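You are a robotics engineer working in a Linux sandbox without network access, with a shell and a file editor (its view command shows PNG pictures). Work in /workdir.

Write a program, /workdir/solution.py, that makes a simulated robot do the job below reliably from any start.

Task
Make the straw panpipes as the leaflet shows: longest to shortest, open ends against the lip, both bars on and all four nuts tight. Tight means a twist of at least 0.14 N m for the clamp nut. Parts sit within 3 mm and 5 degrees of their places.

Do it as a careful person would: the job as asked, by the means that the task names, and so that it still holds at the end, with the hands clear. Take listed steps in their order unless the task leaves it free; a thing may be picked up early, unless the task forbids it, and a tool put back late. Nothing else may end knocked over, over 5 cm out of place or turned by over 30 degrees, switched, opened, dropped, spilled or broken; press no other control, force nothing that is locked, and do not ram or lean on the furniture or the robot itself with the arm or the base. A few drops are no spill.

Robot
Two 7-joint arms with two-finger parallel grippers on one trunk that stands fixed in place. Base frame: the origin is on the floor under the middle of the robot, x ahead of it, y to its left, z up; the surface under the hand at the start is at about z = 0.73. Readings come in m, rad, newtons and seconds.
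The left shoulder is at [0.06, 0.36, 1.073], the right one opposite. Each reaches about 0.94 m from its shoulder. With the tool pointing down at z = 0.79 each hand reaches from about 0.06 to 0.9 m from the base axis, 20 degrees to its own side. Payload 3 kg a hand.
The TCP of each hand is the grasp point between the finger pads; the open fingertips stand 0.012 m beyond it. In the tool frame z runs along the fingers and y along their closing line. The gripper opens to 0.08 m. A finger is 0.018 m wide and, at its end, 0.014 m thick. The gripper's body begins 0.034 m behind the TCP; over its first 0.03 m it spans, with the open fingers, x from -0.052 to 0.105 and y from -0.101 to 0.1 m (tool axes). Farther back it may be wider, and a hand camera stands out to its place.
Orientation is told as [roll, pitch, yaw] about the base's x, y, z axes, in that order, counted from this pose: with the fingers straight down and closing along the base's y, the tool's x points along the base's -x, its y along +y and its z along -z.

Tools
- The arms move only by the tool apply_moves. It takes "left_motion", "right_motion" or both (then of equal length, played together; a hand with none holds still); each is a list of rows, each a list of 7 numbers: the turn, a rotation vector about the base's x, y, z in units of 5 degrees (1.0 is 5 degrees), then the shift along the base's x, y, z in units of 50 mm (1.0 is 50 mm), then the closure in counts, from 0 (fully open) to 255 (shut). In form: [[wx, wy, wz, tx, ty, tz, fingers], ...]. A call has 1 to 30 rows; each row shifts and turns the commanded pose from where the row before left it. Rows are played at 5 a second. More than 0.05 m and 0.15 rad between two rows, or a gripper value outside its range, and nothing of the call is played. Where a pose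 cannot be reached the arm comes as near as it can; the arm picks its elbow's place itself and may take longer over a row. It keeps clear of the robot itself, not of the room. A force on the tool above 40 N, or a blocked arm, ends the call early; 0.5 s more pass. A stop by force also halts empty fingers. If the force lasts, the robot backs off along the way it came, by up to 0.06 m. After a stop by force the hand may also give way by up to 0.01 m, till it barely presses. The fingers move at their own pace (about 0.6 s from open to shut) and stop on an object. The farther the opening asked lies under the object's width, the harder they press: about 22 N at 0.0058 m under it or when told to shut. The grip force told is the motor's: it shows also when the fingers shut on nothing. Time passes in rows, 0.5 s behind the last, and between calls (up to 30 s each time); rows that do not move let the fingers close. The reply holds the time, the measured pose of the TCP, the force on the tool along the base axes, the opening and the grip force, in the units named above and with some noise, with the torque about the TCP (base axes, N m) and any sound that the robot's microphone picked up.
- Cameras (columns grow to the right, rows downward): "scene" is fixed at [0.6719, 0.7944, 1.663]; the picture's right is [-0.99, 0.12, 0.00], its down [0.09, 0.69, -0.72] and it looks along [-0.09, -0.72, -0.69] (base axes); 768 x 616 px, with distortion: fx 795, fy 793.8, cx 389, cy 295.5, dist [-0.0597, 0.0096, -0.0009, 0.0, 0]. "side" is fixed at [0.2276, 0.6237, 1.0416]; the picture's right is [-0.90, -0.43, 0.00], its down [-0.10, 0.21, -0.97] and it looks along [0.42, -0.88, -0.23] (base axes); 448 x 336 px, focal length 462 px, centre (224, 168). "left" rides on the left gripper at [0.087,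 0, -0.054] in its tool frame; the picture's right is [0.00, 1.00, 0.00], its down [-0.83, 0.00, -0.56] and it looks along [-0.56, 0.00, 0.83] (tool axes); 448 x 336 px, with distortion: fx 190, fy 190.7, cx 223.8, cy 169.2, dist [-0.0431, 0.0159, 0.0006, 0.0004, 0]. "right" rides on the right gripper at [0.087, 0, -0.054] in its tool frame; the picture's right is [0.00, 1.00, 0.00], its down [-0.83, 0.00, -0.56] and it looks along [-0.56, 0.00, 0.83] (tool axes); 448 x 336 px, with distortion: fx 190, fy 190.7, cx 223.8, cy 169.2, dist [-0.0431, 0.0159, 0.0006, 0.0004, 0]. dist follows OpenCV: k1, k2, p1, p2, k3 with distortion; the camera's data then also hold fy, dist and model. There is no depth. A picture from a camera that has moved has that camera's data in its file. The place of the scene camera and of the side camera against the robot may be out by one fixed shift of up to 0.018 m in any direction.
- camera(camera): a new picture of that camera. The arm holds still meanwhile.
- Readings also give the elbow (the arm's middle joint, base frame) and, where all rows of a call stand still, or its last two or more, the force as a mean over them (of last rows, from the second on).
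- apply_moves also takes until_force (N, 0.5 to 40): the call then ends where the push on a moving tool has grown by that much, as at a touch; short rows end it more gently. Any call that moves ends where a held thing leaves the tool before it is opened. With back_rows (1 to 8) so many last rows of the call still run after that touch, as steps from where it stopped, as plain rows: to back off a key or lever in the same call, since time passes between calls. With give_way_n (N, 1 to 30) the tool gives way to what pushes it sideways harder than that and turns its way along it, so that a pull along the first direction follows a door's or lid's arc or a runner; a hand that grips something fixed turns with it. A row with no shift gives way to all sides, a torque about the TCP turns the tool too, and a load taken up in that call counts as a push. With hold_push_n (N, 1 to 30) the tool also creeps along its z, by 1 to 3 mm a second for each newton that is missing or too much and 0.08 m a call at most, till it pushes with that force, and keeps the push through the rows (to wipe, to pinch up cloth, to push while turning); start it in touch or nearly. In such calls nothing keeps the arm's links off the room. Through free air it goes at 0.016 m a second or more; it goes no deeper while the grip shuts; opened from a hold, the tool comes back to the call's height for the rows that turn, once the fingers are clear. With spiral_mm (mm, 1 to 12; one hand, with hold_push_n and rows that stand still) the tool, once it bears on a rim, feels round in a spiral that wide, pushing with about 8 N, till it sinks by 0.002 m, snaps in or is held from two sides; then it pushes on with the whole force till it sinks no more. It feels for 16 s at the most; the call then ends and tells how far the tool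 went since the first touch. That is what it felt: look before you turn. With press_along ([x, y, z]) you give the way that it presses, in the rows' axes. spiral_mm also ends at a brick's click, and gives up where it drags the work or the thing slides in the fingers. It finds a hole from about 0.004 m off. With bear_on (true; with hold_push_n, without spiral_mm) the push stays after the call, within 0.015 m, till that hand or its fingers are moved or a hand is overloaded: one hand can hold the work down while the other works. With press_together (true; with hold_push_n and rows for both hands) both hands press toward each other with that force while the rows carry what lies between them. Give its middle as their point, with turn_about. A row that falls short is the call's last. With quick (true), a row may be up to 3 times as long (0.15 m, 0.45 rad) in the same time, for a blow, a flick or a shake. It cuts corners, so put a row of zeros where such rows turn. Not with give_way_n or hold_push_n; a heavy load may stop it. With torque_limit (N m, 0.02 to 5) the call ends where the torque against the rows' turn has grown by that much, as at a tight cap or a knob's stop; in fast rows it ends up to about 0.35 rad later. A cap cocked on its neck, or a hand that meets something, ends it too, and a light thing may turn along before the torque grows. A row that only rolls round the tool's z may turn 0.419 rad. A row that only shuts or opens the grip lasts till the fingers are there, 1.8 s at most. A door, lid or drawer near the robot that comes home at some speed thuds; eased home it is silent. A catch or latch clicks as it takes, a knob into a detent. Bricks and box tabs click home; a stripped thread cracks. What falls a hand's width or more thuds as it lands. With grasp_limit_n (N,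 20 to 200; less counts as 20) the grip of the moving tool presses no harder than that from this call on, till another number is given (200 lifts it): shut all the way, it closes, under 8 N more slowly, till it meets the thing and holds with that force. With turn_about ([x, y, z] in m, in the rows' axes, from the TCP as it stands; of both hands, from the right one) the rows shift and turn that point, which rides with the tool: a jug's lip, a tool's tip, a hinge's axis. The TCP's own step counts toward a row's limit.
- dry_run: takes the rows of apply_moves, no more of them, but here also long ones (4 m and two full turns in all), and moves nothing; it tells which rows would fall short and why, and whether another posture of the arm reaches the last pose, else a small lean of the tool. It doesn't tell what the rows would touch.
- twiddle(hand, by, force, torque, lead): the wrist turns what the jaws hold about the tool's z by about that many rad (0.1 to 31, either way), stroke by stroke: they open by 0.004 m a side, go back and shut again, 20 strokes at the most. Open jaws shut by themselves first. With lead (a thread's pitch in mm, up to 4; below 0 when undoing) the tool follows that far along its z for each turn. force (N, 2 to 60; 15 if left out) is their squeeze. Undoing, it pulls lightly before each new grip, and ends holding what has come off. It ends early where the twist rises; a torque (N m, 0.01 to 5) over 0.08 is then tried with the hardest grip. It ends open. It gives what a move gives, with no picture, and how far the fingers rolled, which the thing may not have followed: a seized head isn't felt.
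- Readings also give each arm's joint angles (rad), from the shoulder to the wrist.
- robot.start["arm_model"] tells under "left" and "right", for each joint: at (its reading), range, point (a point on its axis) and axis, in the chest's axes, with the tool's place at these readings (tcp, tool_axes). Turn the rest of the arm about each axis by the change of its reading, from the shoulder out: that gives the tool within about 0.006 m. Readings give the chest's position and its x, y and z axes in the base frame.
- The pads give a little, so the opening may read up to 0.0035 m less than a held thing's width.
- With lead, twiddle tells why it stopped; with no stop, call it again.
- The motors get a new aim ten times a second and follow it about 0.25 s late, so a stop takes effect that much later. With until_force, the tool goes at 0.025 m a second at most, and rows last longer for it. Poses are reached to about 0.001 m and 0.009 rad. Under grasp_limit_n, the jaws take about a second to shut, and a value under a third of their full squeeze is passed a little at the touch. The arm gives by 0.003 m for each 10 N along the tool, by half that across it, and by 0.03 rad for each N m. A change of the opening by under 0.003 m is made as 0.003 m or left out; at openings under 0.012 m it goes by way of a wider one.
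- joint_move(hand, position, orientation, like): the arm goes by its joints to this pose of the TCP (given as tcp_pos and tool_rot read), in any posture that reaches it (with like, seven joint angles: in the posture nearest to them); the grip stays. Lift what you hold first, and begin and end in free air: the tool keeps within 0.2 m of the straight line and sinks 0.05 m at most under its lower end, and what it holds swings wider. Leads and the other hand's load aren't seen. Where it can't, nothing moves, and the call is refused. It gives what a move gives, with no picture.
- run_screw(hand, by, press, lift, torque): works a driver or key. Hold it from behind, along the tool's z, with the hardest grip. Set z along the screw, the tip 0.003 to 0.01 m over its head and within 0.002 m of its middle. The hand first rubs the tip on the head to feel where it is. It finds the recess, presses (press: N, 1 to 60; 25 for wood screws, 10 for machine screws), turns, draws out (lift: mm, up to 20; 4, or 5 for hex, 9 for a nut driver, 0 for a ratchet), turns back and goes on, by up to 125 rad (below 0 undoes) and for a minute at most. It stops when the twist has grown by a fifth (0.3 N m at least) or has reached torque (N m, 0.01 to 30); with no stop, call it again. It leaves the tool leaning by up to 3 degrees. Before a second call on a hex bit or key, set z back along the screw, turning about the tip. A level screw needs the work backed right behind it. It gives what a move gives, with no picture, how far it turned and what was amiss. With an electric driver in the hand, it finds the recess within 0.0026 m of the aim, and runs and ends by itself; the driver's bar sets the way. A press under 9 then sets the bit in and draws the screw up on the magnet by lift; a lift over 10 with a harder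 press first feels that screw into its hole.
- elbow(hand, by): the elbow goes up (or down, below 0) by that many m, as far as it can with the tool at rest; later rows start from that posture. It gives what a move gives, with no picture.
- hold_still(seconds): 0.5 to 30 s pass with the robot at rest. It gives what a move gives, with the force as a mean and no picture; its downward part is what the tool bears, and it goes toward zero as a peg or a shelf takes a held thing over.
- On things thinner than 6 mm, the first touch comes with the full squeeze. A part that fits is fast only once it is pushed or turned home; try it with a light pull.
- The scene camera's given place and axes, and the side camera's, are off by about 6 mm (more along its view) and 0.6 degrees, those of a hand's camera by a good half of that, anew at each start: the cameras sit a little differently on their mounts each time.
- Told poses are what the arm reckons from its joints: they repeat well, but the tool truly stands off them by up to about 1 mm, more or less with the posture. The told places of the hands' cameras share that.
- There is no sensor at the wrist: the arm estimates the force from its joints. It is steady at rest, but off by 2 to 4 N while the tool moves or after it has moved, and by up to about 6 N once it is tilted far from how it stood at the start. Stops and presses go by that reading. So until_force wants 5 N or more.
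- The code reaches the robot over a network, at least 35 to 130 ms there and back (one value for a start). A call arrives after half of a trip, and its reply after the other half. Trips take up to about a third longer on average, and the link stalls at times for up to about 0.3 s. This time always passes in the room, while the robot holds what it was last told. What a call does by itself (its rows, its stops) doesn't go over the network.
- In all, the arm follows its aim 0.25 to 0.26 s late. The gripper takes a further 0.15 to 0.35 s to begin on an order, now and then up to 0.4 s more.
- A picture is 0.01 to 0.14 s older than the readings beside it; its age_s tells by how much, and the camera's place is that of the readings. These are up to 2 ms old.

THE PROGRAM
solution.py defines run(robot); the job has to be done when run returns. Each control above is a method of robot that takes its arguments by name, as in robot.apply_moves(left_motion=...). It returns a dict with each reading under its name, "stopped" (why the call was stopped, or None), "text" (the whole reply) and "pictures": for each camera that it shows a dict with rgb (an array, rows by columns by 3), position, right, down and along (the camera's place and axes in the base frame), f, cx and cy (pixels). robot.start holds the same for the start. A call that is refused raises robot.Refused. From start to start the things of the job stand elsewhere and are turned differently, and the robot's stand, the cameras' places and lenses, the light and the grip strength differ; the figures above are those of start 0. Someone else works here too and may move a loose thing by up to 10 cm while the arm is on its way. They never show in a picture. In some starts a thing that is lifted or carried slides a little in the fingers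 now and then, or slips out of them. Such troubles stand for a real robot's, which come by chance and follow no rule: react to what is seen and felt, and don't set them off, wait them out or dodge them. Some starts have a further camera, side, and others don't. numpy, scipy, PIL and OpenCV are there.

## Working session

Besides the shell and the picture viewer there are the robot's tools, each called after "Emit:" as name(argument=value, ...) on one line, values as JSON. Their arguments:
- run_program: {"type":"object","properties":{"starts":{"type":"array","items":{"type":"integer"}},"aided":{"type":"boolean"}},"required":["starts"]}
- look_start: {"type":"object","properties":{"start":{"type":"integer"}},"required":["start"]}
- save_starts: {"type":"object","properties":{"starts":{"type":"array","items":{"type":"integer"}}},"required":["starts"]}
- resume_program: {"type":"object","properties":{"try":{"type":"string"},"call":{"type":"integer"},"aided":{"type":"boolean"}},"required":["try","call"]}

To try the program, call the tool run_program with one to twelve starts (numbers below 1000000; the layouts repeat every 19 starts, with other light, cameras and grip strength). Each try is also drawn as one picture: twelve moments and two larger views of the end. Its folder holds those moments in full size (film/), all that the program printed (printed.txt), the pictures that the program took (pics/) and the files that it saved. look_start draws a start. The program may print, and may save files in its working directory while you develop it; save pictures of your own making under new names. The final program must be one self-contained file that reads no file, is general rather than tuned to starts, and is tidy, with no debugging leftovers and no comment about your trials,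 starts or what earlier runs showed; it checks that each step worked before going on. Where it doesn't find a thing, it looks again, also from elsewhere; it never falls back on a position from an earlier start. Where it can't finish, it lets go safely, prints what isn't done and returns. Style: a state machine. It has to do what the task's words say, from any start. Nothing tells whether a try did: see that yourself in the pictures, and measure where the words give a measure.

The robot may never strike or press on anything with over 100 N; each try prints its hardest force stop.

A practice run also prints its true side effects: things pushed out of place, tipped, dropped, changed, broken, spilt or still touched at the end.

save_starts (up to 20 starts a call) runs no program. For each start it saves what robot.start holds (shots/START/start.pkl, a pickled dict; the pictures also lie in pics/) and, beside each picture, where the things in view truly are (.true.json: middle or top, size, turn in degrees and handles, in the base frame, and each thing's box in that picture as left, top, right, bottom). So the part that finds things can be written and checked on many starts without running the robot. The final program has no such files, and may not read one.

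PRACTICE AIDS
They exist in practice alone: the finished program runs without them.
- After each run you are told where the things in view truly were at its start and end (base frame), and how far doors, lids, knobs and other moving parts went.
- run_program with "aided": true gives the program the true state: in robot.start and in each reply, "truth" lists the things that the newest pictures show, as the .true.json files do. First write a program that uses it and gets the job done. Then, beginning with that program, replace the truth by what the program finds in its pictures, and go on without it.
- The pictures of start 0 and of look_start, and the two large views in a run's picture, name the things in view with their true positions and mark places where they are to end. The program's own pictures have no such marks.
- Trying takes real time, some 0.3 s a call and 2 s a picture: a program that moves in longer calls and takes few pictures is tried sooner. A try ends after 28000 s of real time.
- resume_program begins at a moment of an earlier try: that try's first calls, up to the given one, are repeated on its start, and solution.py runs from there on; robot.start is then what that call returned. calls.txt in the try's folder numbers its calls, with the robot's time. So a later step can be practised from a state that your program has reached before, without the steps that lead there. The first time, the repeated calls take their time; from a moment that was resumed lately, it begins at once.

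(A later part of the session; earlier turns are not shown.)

View /workdir/runs/018_start0/film.png

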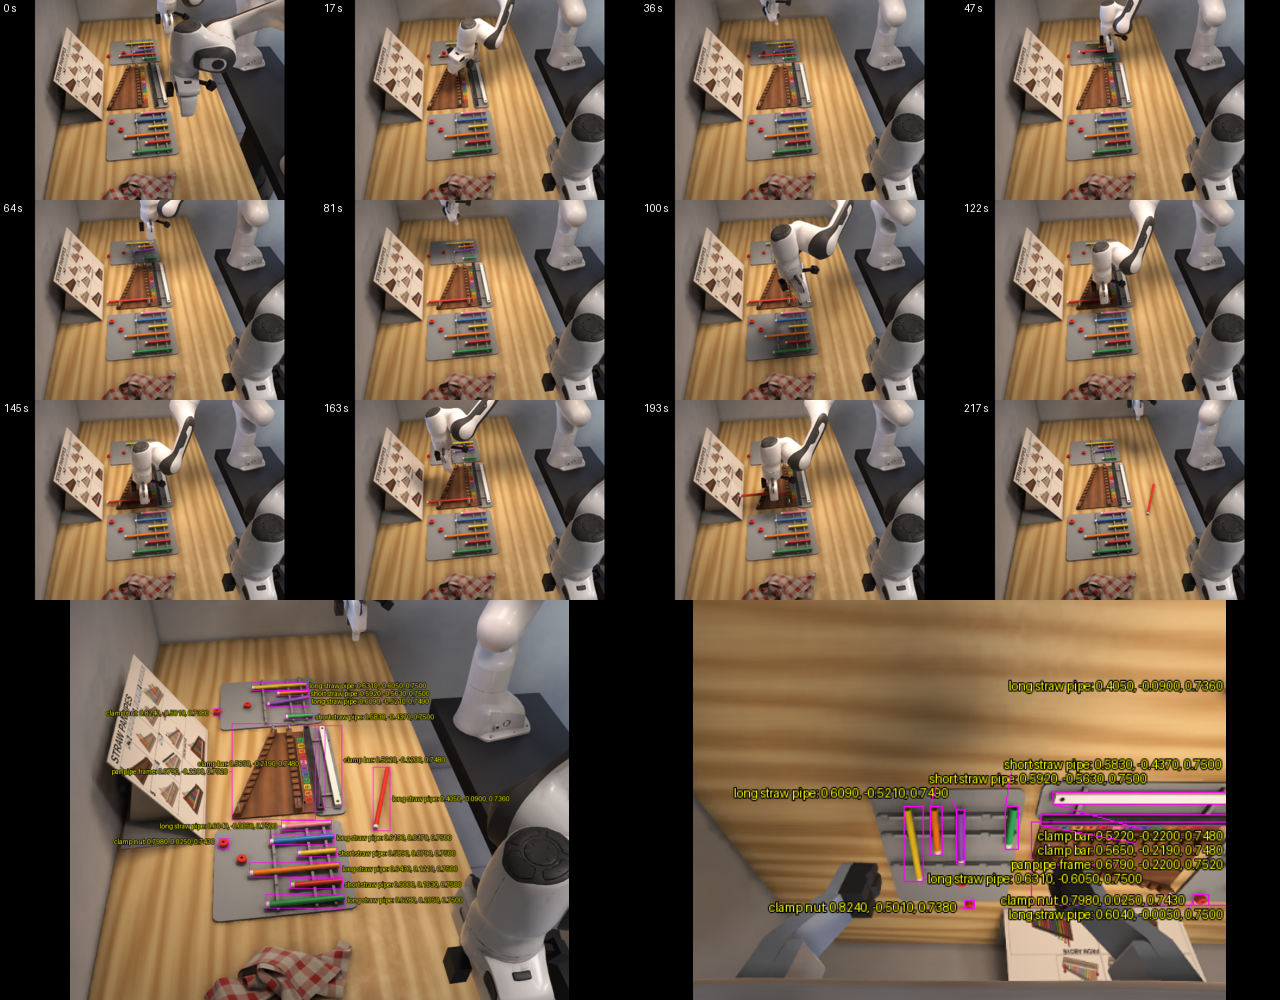

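```bash
cd /workdir; wc -l src/*.py dev/*; cat src/a_base.py
```

```text
  393 src/a_base.py
  311 src/b_parts.py
  137 src/d_arm.py
  711 src/e_job.py
   13 dev/build.py
    1 dev/c0.npy
    1 dev/c1.npy
   10 dev/crop.py
   26 dev/ex.py
   50 dev/ex2.py
  125 dev/geo.py
   69 dev/hooks.py
    9 dev/mont.py
   23 dev/off.py
    1 dev/pr.sh
   12 dev/tt.py
 1892 total
"""Builds the straw panpipes: eleven straws, two clamp bars and four nuts.

The job is a state machine (class Job). Its hub, `inspect`, looks at the frame and picks the first step that is
not done yet; every step goes back there, also when it went wrong. Lengths are in m, angles in rad.
Frame coordinates start at the middle of the row of letter labels; x runs along the straws, y to the longest one.
"""
from collections import Counter, namedtuple
from itertools import chain

import cv2
import numpy as np
from scipy.ndimage import gaussian_filter1d, uniform_filter1d
from scipy.optimize import least_squares
from scipy.spatial.transform import Rotation

DEG = np.pi / 180
UP = np.array([0.0, 0.0, 1.0])
TABLE_Z = 0.73

# ---------------------------------------------------------------------------------------------- the kit

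# Hue (degrees), half its range and the least saturation of each colour.
COLOURS = {"red": (1, 13, 0.58), "orange": (25, 9, 0.70), "yellow": (48, 10, 0.65), "green": (138, 35, 0.38),
           "blue": (211, 25, 0.42), "purple": (275, 27, 0.32), "pink": (-22, 20, 0.25)}
NOTES = ["red", "orange", "yellow", "green", "blue", "purple", "pink", "red", "orange", "yellow", "green"]
SLOT_Y = 0.12 - 0.024 * np.arange(11)
LABELS = np.c_[np.zeros(11), SLOT_Y, np.zeros(11)]
# The middle of the ink of the letters G, A, B, C, D, E and F sharp on their labels.
INK = np.array([[-0.12, 0.44, 0], [-0.27, 0.19, 0], [0.03, 0.56, 0], [0.08, 0.92, 0], [0.05, 0.58, 0],
                [-0.08, 0.99, 0], [0.30, 0.66, 0]]) / 1000
LETTERS = LABELS + INK[np.arange(11) % 7]
PLATE = 0.006               # the labels lie this far over the table
LIP_X = 0.0153
LEAFLET_X, LEAFLET_HALF_WIDTH, LEAFLET_LEAN = 0.213, 0.24, 30 * DEG

STRAW_LENGTHS = [0.219, 0.195, 0.174, 0.164, 0.146, 0.130, 0.116, 0.109, 0.097, 0.087, 0.082]
STRAW_RADIUS, PLUG = 0.006, 0.008
STRAW_Z = 0.012             # the axis of a straw that lies in its notches

# Studs in the order in which their nuts go on; each bar names its right and its left stud.
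STUDS = np.array([[0.1732, 0.1476, 0], [0.0296, 0.1476, 0], [0.0747, -0.1476, 0], [0.0296, -0.1476, 0]])
STUD_NAMES = ["rear left", "front left", "rear right", "front right"]
BARS = {"white": (3, 1), "black": (2, 0)}
BAR_WIDTH, BAR_HEIGHT, BAR_END, BAR_HOLE = 0.016, 0.010, 0.0114, 0.0035
BAR_Z, STUD_Z = 0.028, 0.039  # the top of a seated bar, and of a stud

NUT_RADIUS, NUT_HEIGHT, NUT_HOLE = 0.0108, 0.014, 0.003
NUT_Z = 0.048               # the top of a nut that has just caught the thread
THREAD_PITCH = 0.001
THREAD_TURN = 12 * np.pi    # from there down to the bar
TIGHT = 0.14

# ---------------------------------------------------------------------------------------------- the robot

TOOL_DOWN = np.diag([-1.0, 1.0, -1.0])
CAMERA_PLACE = np.array([0.087, 0.0, -0.054])
CAMERA_TILT = 34.18 * DEG
CAMERA_AXES = np.array([[0, 1, 0], [-np.cos(CAMERA_TILT), 0, -np.sin(CAMERA_TILT)],
                        [-np.sin(CAMERA_TILT), 0, np.cos(CAMERA_TILT)]]).T
HAND_CORNERS = np.array([[0.03, 0.101, -0.034], [0.03, -0.101, -0.034], [-0.03, 0.101, -0.034],
                         [-0.03, -0.101, -0.034], [-0.052, 0, -0.034], [0.105, 0.02, -0.034], [0.105, -0.02, -0.034]])
WRIST_BACK, WRIST_ASIDE, ARM_LENGTH = 0.207, 0.088, 0.712
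FINGERTIP, FINGER_WIDTH = 0.012, 0.018
OPEN, SHUT = 0.08, 0.0
TRAVEL_Z = TABLE_Z + 0.09


class Hitch(Exception):
    """A step did not work out; the job looks again and has another try."""


class GiveUp(Exception):
    """The job cannot go on."""


# ---------------------------------------------------------------------------------------------- geometry

def unit(v):
    return v / np.linalg.norm(v, axis=-1, keepdims=True)


def wrap(angle):
    return (angle + np.pi) % (2 * np.pi) - np.pi


def ramp(x, width):
    """A soft step from 0 to 1 round x = 0."""
    return np.clip(0.5 + x / width, 0, 1)


def direction(yaw, rise=0.0):
    return np.array([np.cos(yaw) * np.cos(rise), np.sin(yaw) * np.cos(rise), np.sin(rise)])


def bearing(v):
    return np.arctan2(v[1], v[0])


def spin(yaw):
    return Rotation.from_euler("z", yaw).as_matrix()


def tool_axes(pitch, yaw):
    """The tool's axes. A pitch below 0 points the fingers away from the camera's side."""
    return Rotation.from_euler("yz", [pitch, yaw]).as_matrix() @ TOOL_DOWN


def tip_drop(pitch):
    """How far the lowest edge of the fingertips lies under the TCP."""
    return FINGERTIP * np.cos(pitch) + FINGER_WIDTH / 2 * abs(np.sin(pitch))


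def place(pose, points):
    """Base coordinates of points given in those of a pose (x, y, z, yaw)."""
    return np.asarray(points, float) @ spin(pose[3]).T + pose[:3]


def local(pose, points):
    return (np.asarray(points, float) - pose[:3]) @ spin(pose[3])


def grid(xs, ys, z=0.0):
    x, y = np.meshgrid(xs, ys, indexing="ij")
    return np.stack([x, y, np.full_like(x, z)], -1)


def span(half, step):
    """Evenly spaced values from -half to half, with 0 among them."""
    count = int(round(half / step))
    return np.arange(-count, count + 1) * step


def box(image, rows, columns):
    return cv2.blur(image, (int(columns) // 2 * 2 + 1, int(rows) // 2 * 2 + 1), borderType=cv2.BORDER_CONSTANT)


def shifted(image, rows, columns):
    """At each place the value that lies so many rows and columns farther on."""
    matrix = np.float32([[1, 0, -columns], [0, 1, -rows]])
    return cv2.warpAffine(image, matrix, image.shape[::-1])


def peak(score):
    index = np.unravel_index(np.argmax(score), score.shape)
    return score[index], index


# ---------------------------------------------------------------------------------------------- pictures

class View:
    """A picture of a hand's camera, with the camera's place and what the gripper hides."""

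    def __init__(self, picture, tcp, opening, correction, wood):
        self.rgb = np.asarray(picture["rgb"], np.float32)
        self.wood = wood
        self.focal = np.array([picture["f"], picture.get("fy", picture["f"])])
        self.centre = np.array([picture["cx"], picture["cy"]])
        self.lens = np.array(picture.get("dist", np.zeros(5)), float)
        told = np.array([picture["right"], picture["down"], picture["along"]]).T
        self.tool = Rotation.from_matrix(told).as_matrix() @ CAMERA_AXES.T
        self.tcp = np.array(tcp, float)
        self.correct(correction)
        self.free = self._free_of_gripper(opening)
        self.hsv = cv2.cvtColor(cv2.GaussianBlur(self.rgb, (0, 0), 0.7) / 255, cv2.COLOR_RGB2HSV)

    def correct(self, correction):
        """Shifts and turns the camera on its mount by the six numbers of a calibration."""
        told = self.tool @ CAMERA_AXES
        self.eye = self.tcp + self.tool @ CAMERA_PLACE + told @ correction[:3]
        self.axes = told @ Rotation.from_rotvec(correction[3:]).as_matrix()

    def _free_of_gripper(self, opening):
        free = np.ones(self.rgb.shape[:2], np.float32)
        pad = [(0.0, 0.012), (0.015, 0.012), (0.0, -0.011), (0.019, -0.011)]
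        knuckle = [(0.007, -0.008), (0.019, -0.004), (0.012, -0.040), (0.035, -0.040)]
        for side in (1, -1):
            for part, half in ((pad, 0.0105), (knuckle, 0.013)):
                corners = np.array([(x, side * (opening / 2 + y), z) for y, z in part for x in (half, -half)])
                outline = self.project(corners @ self.tool.T + self.tcp).round().astype(np.int32)
                cv2.fillConvexPoly(free, cv2.convexHull(outline), 0)
        free[-22:] = 0
        return cv2.erode(free, np.ones((5, 5)), borderValue=0)

    def project(self, points):
        p = (np.asarray(points, float) - self.eye) @ self.axes
        x, y = (np.clip(p[..., i] / np.maximum(p[..., 2], 1e-4), -2, 2) for i in (0, 1))
        k1, k2, p1, p2, k3 = self.lens
        r2 = x * x + y * y
        radial = 1 + r2 * (k1 + r2 * (k2 + r2 * k3))
        bent = [x * radial + 2 * p1 * x * y + p2 * (r2 + 2 * x * x),
                y * radial + p1 * (r2 + 2 * y * y) + 2 * p2 * x * y]
        return np.stack(bent, -1) * self.focal + self.centre

    def ray(self, pixel):
        matrix = np.array([[self.focal[0], 0, self.centre[0]], [0, self.focal[1], self.centre[1]], [0, 0, 1]])
        flat = cv2.undistortPoints(np.reshape(pixel, (1, 1, 2)).astype(float), matrix, self.lens).ravel()
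        return unit(self.axes @ np.r_[flat, 1])

    @staticmethod
    def at_pixels(image, pixels, smooth=cv2.INTER_LINEAR):
        table = pixels.reshape(len(pixels), -1, 2).astype(np.float32)
        return cv2.remap(image, table, None, smooth).reshape(pixels.shape[:-1] + image.shape[2:])

    def at(self, image, points):
        """The values of an image of this view at points in the room; 0 outside of it."""
        return self.at_pixels(image, self.project(points))

    def sees(self, points):
        return self.at(self.free, points) > 0.99

    def likeness(self, colour):
        """For each pixel, from 0 to 1, how well it shows a colour."""
        hue, half, least = COLOURS[colour]
        h, s, v = cv2.split(self.hsv)
        fit = ramp(half - np.abs((h - hue + 180) % 360 - 180), 5) * ramp(v - 0.09, 0.04)
        if colour == "pink":
            fit *= ramp(0.66 - s, 0.08)
        if colour == "orange":  # the frame's wood has the same hue, but is paler or much darker
            least = self.wood + 0.1
            fit *= ramp(v - 0.2, 0.08)
        fit *= ramp(s - least, 0.08)
        return (fit * self.free).astype(np.float32)

    def edges(self, pixels, normals, reach):
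        """Moves each pixel along its normal to the strongest step in colour; tells also where there is one."""
        steps = span(reach + 2, 0.25)
        lines = pixels[:, None] + steps[None, :, None] * normals[:, None]
        beside = normals[:, None, ::-1] * [1, -1]
        profile = np.mean([self.at_pixels(self.rgb, lines + k * beside, cv2.INTER_CUBIC) for k in (-1, 0, 1)], 0)
        slope = 4 * gaussian_filter1d(profile, 3, axis=1, order=1)
        grey = slope.mean(-1)
        strength = np.sqrt(((slope - grey[..., None]) ** 2).sum(-1) + 0.3 * grey ** 2)
        best = 8 + np.argmax(strength[:, 8:-8], 1)
        before, top, after = (strength[np.arange(len(best)), best + k] for k in (-1, 0, 1))
        found = (top >= before) & (top >= after) & (top > 1.5) & (self.at_pixels(self.free, lines).min(1) > 0)
        offset = steps[best] + 0.125 * (before - after) / np.minimum(before - 2 * top + after, -1e-9)
        return pixels + np.where(found, offset, 0)[:, None] * normals, found


def fit_outline(views, outline, guess, trust, reaches=(4, 2.5, 1.5)):
    """Fits a model to the edges in some views.

    outline(values, eye) gives points on the model's edges and the edges' directions; trust is how far each value
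    may be off the guess. Returns the values and the share of the visible points that lie on an edge."""
    guess, trust = np.array(guess, float), np.array(trust, float)
    values = guess
    for reach in reaches:
        matches, visible = [], 0
        for view in views:
            points, tangents = outline(values, view.eye)
            pixels = view.project(points)
            normals = unit(view.project(points + 1e-4 * tangents) - pixels)[:, ::-1] * [1, -1]
            edges, found = view.edges(pixels, normals, reach)
            matches.append((view, edges, normals, found))
            visible += view.sees(points).sum()

        def misses(scaled):
            trial = guess + scaled * trust
            off = [((view.project(outline(trial, view.eye)[0]) - edges) * normals).sum(1)[found]
                   for view, edges, normals, found in matches]
            return np.concatenate(off + [0.3 * scaled])

        result = least_squares(misses, (values - guess) / trust, loss="soft_l1", f_scale=0.3, max_nfev=20)
        values = guess + result.x * trust
    return values, (np.abs(result.fun[:-len(guess)]) < 0.8).sum() / max(visible, 1)


def best_strip(maps, rate, angles):
    """Turns top-down maps through some angles and rates them, rows along the strip.

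    Returns the best score, its place in pixels from the maps' middle, and the angle."""
    shape = np.array(maps[0].shape)
    size = int(np.hypot(*shape)) // 2 * 2 + 1
    best = (-np.inf, None, None)
    for angle in angles:
        turn = spin(angle)[:2, :2]
        matrix = np.c_[turn, (shape - 1) / 2 - turn @ [size // 2, size // 2]][::-1][:, [1, 0, 2]]
        turned = [cv2.warpAffine(m, matrix, (size, size), flags=cv2.INTER_LINEAR | cv2.WARP_INVERSE_MAP) for m in maps]
        score, index = peak(rate(*turned))
        if score > best[0]:
            best = (score, turn @ (np.array(index) - size // 2), angle)
    return best


# ---------------------------------------------------------------------------------------------- the frame

def match_labels(view, guess, reach, turn):
    """The pose, within reach and turn of a guess, at which the labels' colours fit best; and their number."""
    step = 0.001 if reach < 0.03 else 0.002
    xs, ys = span(reach + 0.025, step), span(reach + 0.13, step)
    images = {colour: view.likeness(colour) for colour in COLOURS}
    best = (0.0, guess)
    for yaw in guess[3] + span(turn, 2 * DEG):
        pose = np.r_[guess[:3], yaw]
        pixels = view.project(place(pose, grid(xs, ys)))
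        fits = {}
        for colour, image in images.items():
            flat = view.at_pixels(image, pixels)
            fits[colour] = box(flat, 0.017 / step, 0.017 / step) - shifted(box(flat, 0.008 / step, 0.017 / step),
                                                                           -0.016 / step, 0)
        score = sum(shifted(fits[colour], 0, y / step) for colour, y in zip(NOTES, SLOT_Y))
        score[np.abs(xs) > reach] = 0
        score[:, np.abs(ys) > reach] = 0
        top, (i, j) = peak(score)
        if top > best[0]:
            best = (top, np.r_[place(pose, [xs[i], ys[j], 0]), yaw])
    return best[1], best[0]


def find_letters(view, pose):
    """The numbers of the labels whose letters can be made out near a pose, and the pixels of those letters."""
    patch = grid(span(0.0075, 0.0003), span(0.0075, 0.0003))
    square, circle = np.abs(patch).max(-1), np.linalg.norm(patch, axis=-1)
    border = (square > 0.0064) & (circle < 0.0092)
    window = np.clip((0.0075 - square) / 0.001, 0, 1) * np.clip((0.0092 - circle) / 0.001, 0, 1)
    shading = np.dstack([np.ones_like(square), 100 * patch[..., :2]])
    numbers, pixels = [], []
    for number, letter in enumerate(LETTERS):
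        middle = letter
        for _ in range(4):
            points = place(pose, middle + patch)
            if not view.sees(points).all():
                break
            colours = view.at_pixels(view.rgb, view.project(points), cv2.INTER_CUBIC)
            paper = np.median(colours[border], 0)
            light = colours @ paper / (paper @ paper + 1e-6)
            ink = 1 - light / np.maximum(shading @ np.linalg.lstsq(shading[border], light[border], rcond=None)[0], 0.1)
            darkest = np.percentile(ink, 95)
            if darkest < 0.1 or light[border].std() > 0.22:
                break
            weight = np.clip(ink - 0.2 * darkest, 0, None) * window
            middle = middle + np.tensordot(weight, patch, 2) / weight.sum()
        else:
            if np.linalg.norm(middle - letter) < 0.003:
                numbers.append(number)
                pixels.append(view.project(place(pose, middle)))
    return numbers, np.reshape(pixels, (-1, 2))


def locate_frame(view, guess, reach=0.015, loose=False):
    """The frame's pose near a guess, with the numbers and pixels of its letters; None if too few are seen.

    The guess's yaw is taken as nearly right, unless it is called loose."""
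    pose, count = match_labels(view, guess, reach, 0.0)
    if count < 1.5:
        return None
    for _ in range(2):
        numbers, pixels = find_letters(view, pose)
        if len(numbers) < 3:
            return None

        def misses(v):
            off = view.project(place(np.r_[v[:2], pose[2], v[2]], LETTERS[numbers])) - pixels
            return np.r_[off.ravel(), 0.3 * wrap(v[2] - guess[3]) / (0.1 if loose else 0.002)]

        fit = least_squares(misses, pose[[0, 1, 3]], loss="cauchy", f_scale=0.4, x_scale=1e-3)
        pose = np.r_[fit.x[:2], pose[2], fit.x[2]]
    if np.median(np.abs(fit.fun)) > 1.5:
        return None
    return pose, numbers, pixels


def calibrate(sightings, pose):
    """The camera's correction and the frame's pose that agree best with letters seen from several sides."""
    def misses(v):
        off = []
        for view, numbers, pixels in sightings:
            view.correct(v[:6])
            off.append((view.project(place(v[6:], LETTERS[numbers])) - pixels).ravel())
        known = np.r_[v[:3] / 0.004, v[3:6] / 0.006, (v[8] - TABLE_Z - PLATE) / 0.0003]
        return np.concatenate(off + [0.5 * known])

    fit = least_squares(misses, np.r_[np.zeros(6), pose], loss="soft_l1", f_scale=0.5, x_scale=1e-3)
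    return fit.x[:6], fit.x[6:], np.median(np.abs(fit.fun))


def frame_yaw(view, pose):
    """The frame's yaw, from the direction of the straight edges on it; the labels need not be in view."""
    cells = grid(np.arange(-0.012, 0.19, 0.0007), span(0.165, 0.0007), STRAW_Z + 0.004)
    points = place(pose, cells)
    near = np.linalg.norm((points - view.eye)[..., :2], axis=-1) < 0.14
    usable = view.sees(points) & near & (cells[..., 0] < 0.12 + cells[..., 1] / 3)
    usable = cv2.erode(usable.astype(np.uint8), np.ones((7, 7))) > 0
    flat = cv2.GaussianBlur(np.sqrt(view.at(view.rgb, points)), (0, 0), 1)
    rows, columns = np.nonzero(usable)
    along, across = (np.gradient(flat, axis=axis)[usable] for axis in (0, 1))
    turns = span(9 * DEG, 0.15 * DEG)
    sharpness = np.zeros(len(turns))
    for n, turn in enumerate(turns):
        for slope, lines in ((along, rows + turn * columns), (across, columns - turn * rows)):
            bins = (lines + 100.5).astype(int)
            sharpness[n] += sum((np.bincount(bins, slope[:, c]) ** 2).sum() for c in range(3))
    return pose[3] + turns[np.argmax(gaussian_filter1d(sharpness, 2))]
```

```bash
cd /workdir; cat src/b_parts.py
```

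```text
def top_down(view, z, step):
    """Points on a level plane round the place that a view looks at."""
    ahead = view.axes[:, 2]
    middle = view.eye + ahead * (z - view.eye[2]) / ahead[2]
    half = 1.15 * (view.eye[2] - z)
    return middle + grid(span(half, step), span(half, step)), middle


# ---------------------------------------------------------------------------------------------- straws
# A straw is given by five numbers: the middle of its open end, and the yaw and rise of the way to its plug.

def seat_of_straw(frame, number):
    return np.r_[place(frame, [LIP_X, SLOT_Y[number], STRAW_Z]), frame[3], 0.0]


def point_on(rod, distance):
    return rod[:3] + np.multiply.outer(distance, direction(*rod[3:]))


def spot_straw(view, number, allowed):
    """Searches a whole view for a straw, in the places that allowed(points) lets pass. Gives its rough pose."""
    step, length = 0.002, STRAW_LENGTHS[number] - PLUG
    points, middle = top_down(view, TABLE_Z + 0.016, step)
    colour = view.likeness(NOTES[number])
    flat = view.at(colour, points) * allowed(points)
    cut_off = np.maximum(flat, ~view.sees(points))

    def rate(body, beyond):
        core, cap = box(body, length / step, 3), box(beyond, 7, 3)
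        ends = sum(shifted(cap, side * (length / 2 + 0.017) / step, 0) for side in (1, -1))
        return core - 0.4 * (shifted(core, 0, 8) + shifted(core, 0, -8)) - 0.4 * ends

    score, offset, yaw = best_strip([flat, cut_off], rate, np.arange(0, 180, 2.5) * DEG)
    if score < 0.62:
        return None
    cells = grid(span(0.45 * length, 0.001), span(0.012, 0.001))
    points = place(np.r_[middle + np.r_[offset * step, 0], yaw], cells).reshape(-1, 3)
    weights = view.at(colour, points)
    centre = np.average(points, 0, weights)
    yaw = bearing(np.linalg.eigh(np.cov(points[:, :2].T, aweights=weights))[1][:, 1])
    ends = []
    for turn in (yaw, yaw + np.pi):
        beyond = length / 2 + span(0.03, 0.001)
        lines = place(np.r_[centre, turn], grid(beyond, [-0.013, -0.002, 0.002, 0.013]))
        last = np.argmax(np.cumsum(view.at(colour, lines[:, 1:3]).mean(1) - 0.5)[:-12])
        pale = uniform_filter1d(view.at(view.rgb, lines).min(-1), 3, axis=0)[last + 2:last + 11]
        plug = (pale[:, 1:3].mean(1) / (pale[:, [0, 3]].max(1) + 10)).max()
        ends.append((plug, np.r_[centre + beyond[last] * direction(turn), wrap(turn + np.pi), 0.0]))
    return min(ends, key=lambda end: end[0])[1]


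def straw_outline(length):
    distances = np.arange(0.005, length - PLUG - 0.004, 0.003)

    def outline(straw, eye):
        axis = direction(*straw[3:])
        toward = eye - straw[:3] - axis * ((eye - straw[:3]) @ axis)
        lean = STRAW_RADIUS / np.linalg.norm(toward)
        front, side = unit(toward), np.cross(axis, unit(toward))
        sides = [point_on(straw, distances) + STRAW_RADIUS * (lean * front + k * np.sqrt(1 - lean ** 2) * side)
                 for k in (1, -1)]
        return np.vstack(sides), np.tile(axis, (2 * len(distances), 1))

    return outline


def with_open_end(view, straw, number, reach):
    """The straw, shifted along itself to where a view shows the rim of its open end; None if it shows none."""
    step = 0.00025
    distances = span(reach + 0.012, step)
    axis = direction(*straw[3:])
    toward = view.eye - straw[:3]
    front = unit(toward - axis * (toward @ axis))
    ridge = point_on(straw, distances) + STRAW_RADIUS * front
    lines = ridge[:, None] + span(0.0015, 0.0015)[:, None] * np.cross(axis, front)
    colour = view.at(view.likeness(NOTES[number]), lines).mean(1)
    first = np.argmax(np.cumsum(0.4 - colour))
    if colour[first:first + 60].mean() < 0.4 or abs(distances[first]) > reach + 0.008:
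        return None
    mouth = 2 * STRAW_RADIUS * max(-(toward @ axis), 0) / (toward @ front)
    brightening = gaussian_filter1d(view.at(view.rgb, lines).max(-1).mean(1), 2, order=1)
    near = np.abs(distances - distances[first] - mouth / 2) < mouth / 2 + 0.002
    return np.r_[point_on(straw, distances[near][np.argmax(brightening[near])]), straw[3:]]


def measure_straw(views, rough, number):
    """A straw's pose from a view from beside it and, last, one from over it; None if it is not there."""
    length = STRAW_LENGTHS[number]
    colours = [view.likeness(NOTES[number]) for view in views]
    sideways, heights = span(0.03, 0.0005), np.arange(0.004, 0.055, 0.0005) + TABLE_Z - rough[2]
    section = grid(sideways, heights)[..., [2, 0, 1]]
    stations = []
    for distance in np.linspace(0.022, min(length - 0.025, 0.13), 4):
        points = place(rough, section + np.multiply.outer(distance + span(0.006, 0.003), [1, 0, 0])[:, None, None])
        agreement = 1.0
        for view, colour in zip(views, colours):
            profile = view.at(colour, points).mean(0)
            ridge = 2 * uniform_filter1d(profile, 23, axis=0) - 1.7 * uniform_filter1d(profile, 47, axis=0)
            agreement = agreement * np.maximum(ridge + uniform_filter1d(profile, 31, axis=0), 0)
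        score, index = peak(agreement)
        if score > 0.5:
            stations.append(np.r_[distance, points[2][index]])
    if len(stations) < 2:
        return None
    stations = np.array(stations)
    slope, start = np.polyfit(stations[:, 0], stations[:, 1:], 1)
    straw = with_open_end(views[-1], np.r_[start, bearing(slope), np.arcsin(unit(slope)[2])], number, 0.025)
    if straw is None:
        return None
    straw, share = fit_outline(views, straw_outline(length), straw, [0.003, 0.003, 0.003, 0.04, 0.08])
    return with_open_end(views[-1], straw, number, 0.008) if share > 0.5 else None


def measure_held_straw(view, expected, number):
    """The pose of the straw in the fingers, which may have slid since it was gripped."""
    straw = with_open_end(view, expected, number, 0.025)
    if straw is None:
        return None
    straw, share = fit_outline([view], straw_outline(0.06), straw, [0.001, 0.001, 0.003, 0.01, 0.04])
    return with_open_end(view, straw, number, 0.01) if share > 0.4 else None


def gap_to_lip(view, frame, number):
    """How far a straw that lies in its notches is from the lip; None if it does not lie in them."""
    seat, length = seat_of_straw(frame, number), STRAW_LENGTHS[number]
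    axis = point_on(seat, np.arange(0.025, length - PLUG, 0.002))
    seen = view.sees(axis)
    if seen.sum() < 10 or view.at(view.likeness(NOTES[number]), axis[seen]).mean() < 0.55:
        return None
    straw, share = fit_outline([view], straw_outline(length), seat, [0.001, 0.002, 0.0003, 0.02, 0.002], (3, 1.5))
    ends = local(frame, point_on(straw, np.array([0.0, length])))
    if share < 0.4 or np.abs(ends[:, 1] - SLOT_Y[number]).max() > 0.0028:
        return None
    straw = with_open_end(view, straw, number, 0.02)
    return None if straw is None else local(frame, straw[:3])[0] - LIP_X


# ---------------------------------------------------------------------------------------------- bars
# A bar is given by five numbers: the middle of the top of one hole, and the yaw and rise of the way to the other.

def hole_distance(name):
    right, left = STUDS[list(BARS[name])]
    return np.linalg.norm(left - right)


def seat_of_bar(frame, name):
    right, left = place(frame, STUDS[list(BARS[name])] + BAR_Z * UP)
    return np.r_[right, bearing(left - right), 0.0]


def bar_maps(view, points, name):
    """How bright (for the black bar: how dark) and how grey a view is at some points."""
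    rgb = view.at(view.rgb, points)
    shade = np.log(rgb.min(-1) + 10) if name == "white" else -np.log(rgb.max(-1) + 10)
    grey = ramp(0.3 - np.ptp(rgb, axis=-1) / (rgb.max(-1) + 10), 0.12) * view.sees(points)
    return [shade.astype(np.float32), grey.astype(np.float32)]


def bar_ridge(shade, grey):
    """From 0 to 1, how much each place of maps with 2 mm pixels looks like the middle of a bar along the rows."""
    core, flank = box(shade, 9, 5), box(shade, 9, 1)
    left, right = (core - np.minimum(shifted(flank, 0, 6 * k), shifted(flank, 0, 9 * k)) for k in (1, -1))
    return np.clip(np.minimum(left, right) / 0.25, 0, 1) * box(grey, 9, 5)


def spot_bar(view, name, allowed):
    """Searches a whole view for a bar. Gives its rough pose, from the hole that lies more to the right."""
    step, length = 0.002, hole_distance(name) + 2 * BAR_END
    points, middle = top_down(view, TABLE_Z + 0.023, step)
    shade, grey = bar_maps(view, points, name)

    def rate(*maps):
        ridge = bar_ridge(*maps)
        return box(ridge, length / step, 3) + 0.05 * box(ridge, length / step + 10, 7)

    score, offset, yaw = best_strip([shade, grey * allowed(points)], rate, np.arange(0, 180, 1.5) * DEG)
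    if score < 0.5:
        return None
    return np.r_[middle + np.r_[offset * step, 0] - hole_distance(name) / 2 * direction(yaw), yaw, 0.0]


def bar_outline(length):
    """The outline of a bar's first hole, of the end beside it, and of its sides over some length."""
    distances = np.arange(-0.007, length, 0.004)
    angles = np.arange(12) * np.pi / 6

    def outline(bar, eye):
        along, across = direction(*bar[3:]), direction(bar[3] + np.pi / 2)
        down = np.cross(across, along) * BAR_HEIGHT
        toward = eye - bar[:3]
        radial = np.outer(np.cos(angles), along) + np.outer(np.sin(angles), across)
        end = point_on(bar, -BAR_END) + np.outer(span(0.005, 0.00125), across)
        points = [bar[:3] + BAR_HOLE * radial, end + down * (toward @ along < -BAR_END)]
        tangents = [np.roll(radial, -3, 0), np.tile(across, (len(end), 1))]
        for side in (across, -across):
            points.append(point_on(bar, distances) + side * BAR_WIDTH / 2 + down * (toward @ side > BAR_WIDTH / 2))
            tangents.append(np.tile(along, (len(distances), 1)))
        return np.vstack(points), np.vstack(tangents)

    return outline


def best_shift(views, outline, guess, shifts):
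    """The guess, moved by that one of the shifts which puts its outline on the strongest edges."""
    score = 0.0
    for view in views:
        soft = cv2.GaussianBlur(np.log(view.rgb + 15), (0, 0), 1.0)
        slopes = [np.gradient(soft, axis=axis) * view.free[..., None] for axis in (1, 0)]
        points, tangents = outline(guess, view.eye)
        runs = unit(view.project(points + 1e-4 * tangents) - view.project(points))
        pixels = view.project(points + shifts[:, None])
        across = (view.at_pixels(slopes[0], pixels) * runs[:, 1:] - view.at_pixels(slopes[1], pixels) * runs[:, :1])
        score = score + np.sqrt(np.linalg.norm(across, axis=-1)).sum(1)
    return np.r_[guess[:3] + shifts[np.argmax(score)], guess[3:]]


def measure_bar(views, rough):
    """A bar's pose from views over its first hole; None if it is not there."""
    shifts = np.stack(np.meshgrid(span(0.02, 0.001), span(0.012, 0.001), np.arange(-0.014, 0.035, 0.002)), -1)
    bar = best_shift(views, bar_outline(0.03), rough, shifts.reshape(-1, 3) @ spin(rough[3]).T)
    trust = [0.003, 0.003, 0.004, 0.05, 0.08]
    bar, _ = fit_outline(views, bar_outline(0.05), bar, trust)
    bar, share = fit_outline(views, bar_outline(0.16), bar, trust)
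    return bar if share > 0.6 else None


def measure_held_bar(view, expected):
    """The pose of the bar in the fingers, which may have slid since it was gripped."""
    shifts = grid(span(0.015, 0.0005), span(0.012, 0.001))[..., [0, 2, 1]]
    bar = best_shift([view], bar_outline(0.02), expected, shifts.reshape(-1, 3) @ spin(expected[3]).T)
    bar, share = fit_outline([view], bar_outline(0.2), bar, [0.002, 0.002, 0.003, 0.01, 0.04])
    return bar if share > 0.6 else None


def bar_is_on(view, frame, name):
    """Whether a bar lies where its studs put it, with neither end raised."""
    seat, length = seat_of_bar(frame, name), hole_distance(name)
    distances = np.arange(-0.05, length + 0.05, 0.002)
    points = place(seat, grid(distances, span(0.024, 0.002)))
    ridge = bar_ridge(*bar_maps(view, points, name))[:, 11:14].max(1)
    between = (distances > 0.02) & (distances < length - 0.02) & view.sees(points[:, 12])
    if between.sum() < 60 or ridge[between].mean() < 0.5:
        return False
    for end in (seat, np.r_[point_on(seat, length), seat[3] + np.pi, 0.0]):
        shifts = np.multiply.outer(span(0.025, 0.0005), direction(end[3]))
        if np.linalg.norm(best_shift([view], bar_outline(0.02), end, shifts)[:3] - end[:3]) > 0.004:
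            return False
    return True


# ---------------------------------------------------------------------------------------------- nuts
# A nut is given by five numbers: its middle, and the turn about x and y that takes the vertical to its axis.

def nut_axis(nut):
    return Rotation.from_rotvec([nut[3], nut[4], 0]).apply(UP)


def nut_tilt(nut):
    return np.arccos(abs(nut_axis(nut)[2]))


def spot_nuts(view, allowed):
    """The rough places of the nuts in a view."""
    step = 0.002
    points, _ = top_down(view, TABLE_Z + 0.013, step)
    red = view.at(view.likeness("red"), points)
    score = (box(red, 7, 7) - 1.2 * box(red, 21, 21) - 1.5 * box(red, 51, 51)) * allowed(points)
    score *= box(view.sees(points).astype(np.float32), 15, 15) > 0.9
    tops = (score > 0.15) & (score == cv2.dilate(score, np.ones((11, 11))))
    return list(points[tops])


def nut_outline(nut, eye):
    toward = eye - nut[:3]
    axis = nut_axis(nut)
    axis = axis if axis @ toward > 0 else -axis
    front = unit(toward - axis * (toward @ axis))
    side = np.cross(axis, front)
    angles = (np.arange(20) + 0.5) * np.pi / 10
    radial = np.outer(np.cos(angles), front) + np.outer(np.sin(angles), side)
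    round_about = np.cross(axis, radial)
    faces = np.where(radial @ toward > NUT_RADIUS, -0.5, 0.5)
    points = [NUT_RADIUS * radial + NUT_HEIGHT * np.outer(faces, axis), NUT_RADIUS * np.array([side, -side]),
              NUT_HOLE * radial[::2] + NUT_HEIGHT / 2 * axis]
    return nut[:3] + np.vstack(points), np.vstack([round_about, [axis, axis], round_about[::2]])


def measure_nut(views, rough):
    """A nut's pose from two or more views; None if there is none near the rough place."""
    heights = TABLE_Z + np.arange(0.006, 0.06, 0.0015)
    sight = (rough - views[0].eye) / (rough - views[0].eye)[2]
    points = grid(span(0.02, 0.001), span(0.02, 0.001)) + (rough + np.outer(heights - rough[2], sight))[:, None, None]
    agreement = 1.0
    for view in views:
        size = 0.006 * view.focal[0] / ((rough - view.eye) @ view.axes[:, 2])
        red = cv2.morphologyEx(view.likeness("red"), cv2.MORPH_CLOSE, np.ones((int(1.5 * size),) * 2))
        blob = cv2.GaussianBlur(red, (0, 0), size) - 0.7 * cv2.GaussianBlur(red, (0, 0), 2 * size)
        agreement = agreement * np.maximum(view.at(blob, points), 0)
    score, index = peak(agreement)
    if score ** (1 / len(views)) < 0.25:
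        return None
    fits = []
    for tilt, yaw in [(0, 0)] + [(90, a) for a in range(0, 180, 30)] + [(40, a) for a in range(0, 360, 60)]:
        guess = np.r_[points[index], tilt * DEG * direction(yaw * DEG)[:2]]
        fits.append(fit_outline(views, nut_outline, guess, [0.003, 0.003, 0.003, 0.25, 0.25]))
        if fits[-1][1] > 0.85:
            break
    nut, share = max(fits, key=lambda fit: fit[1])
    return nut if share > 0.55 else None
```

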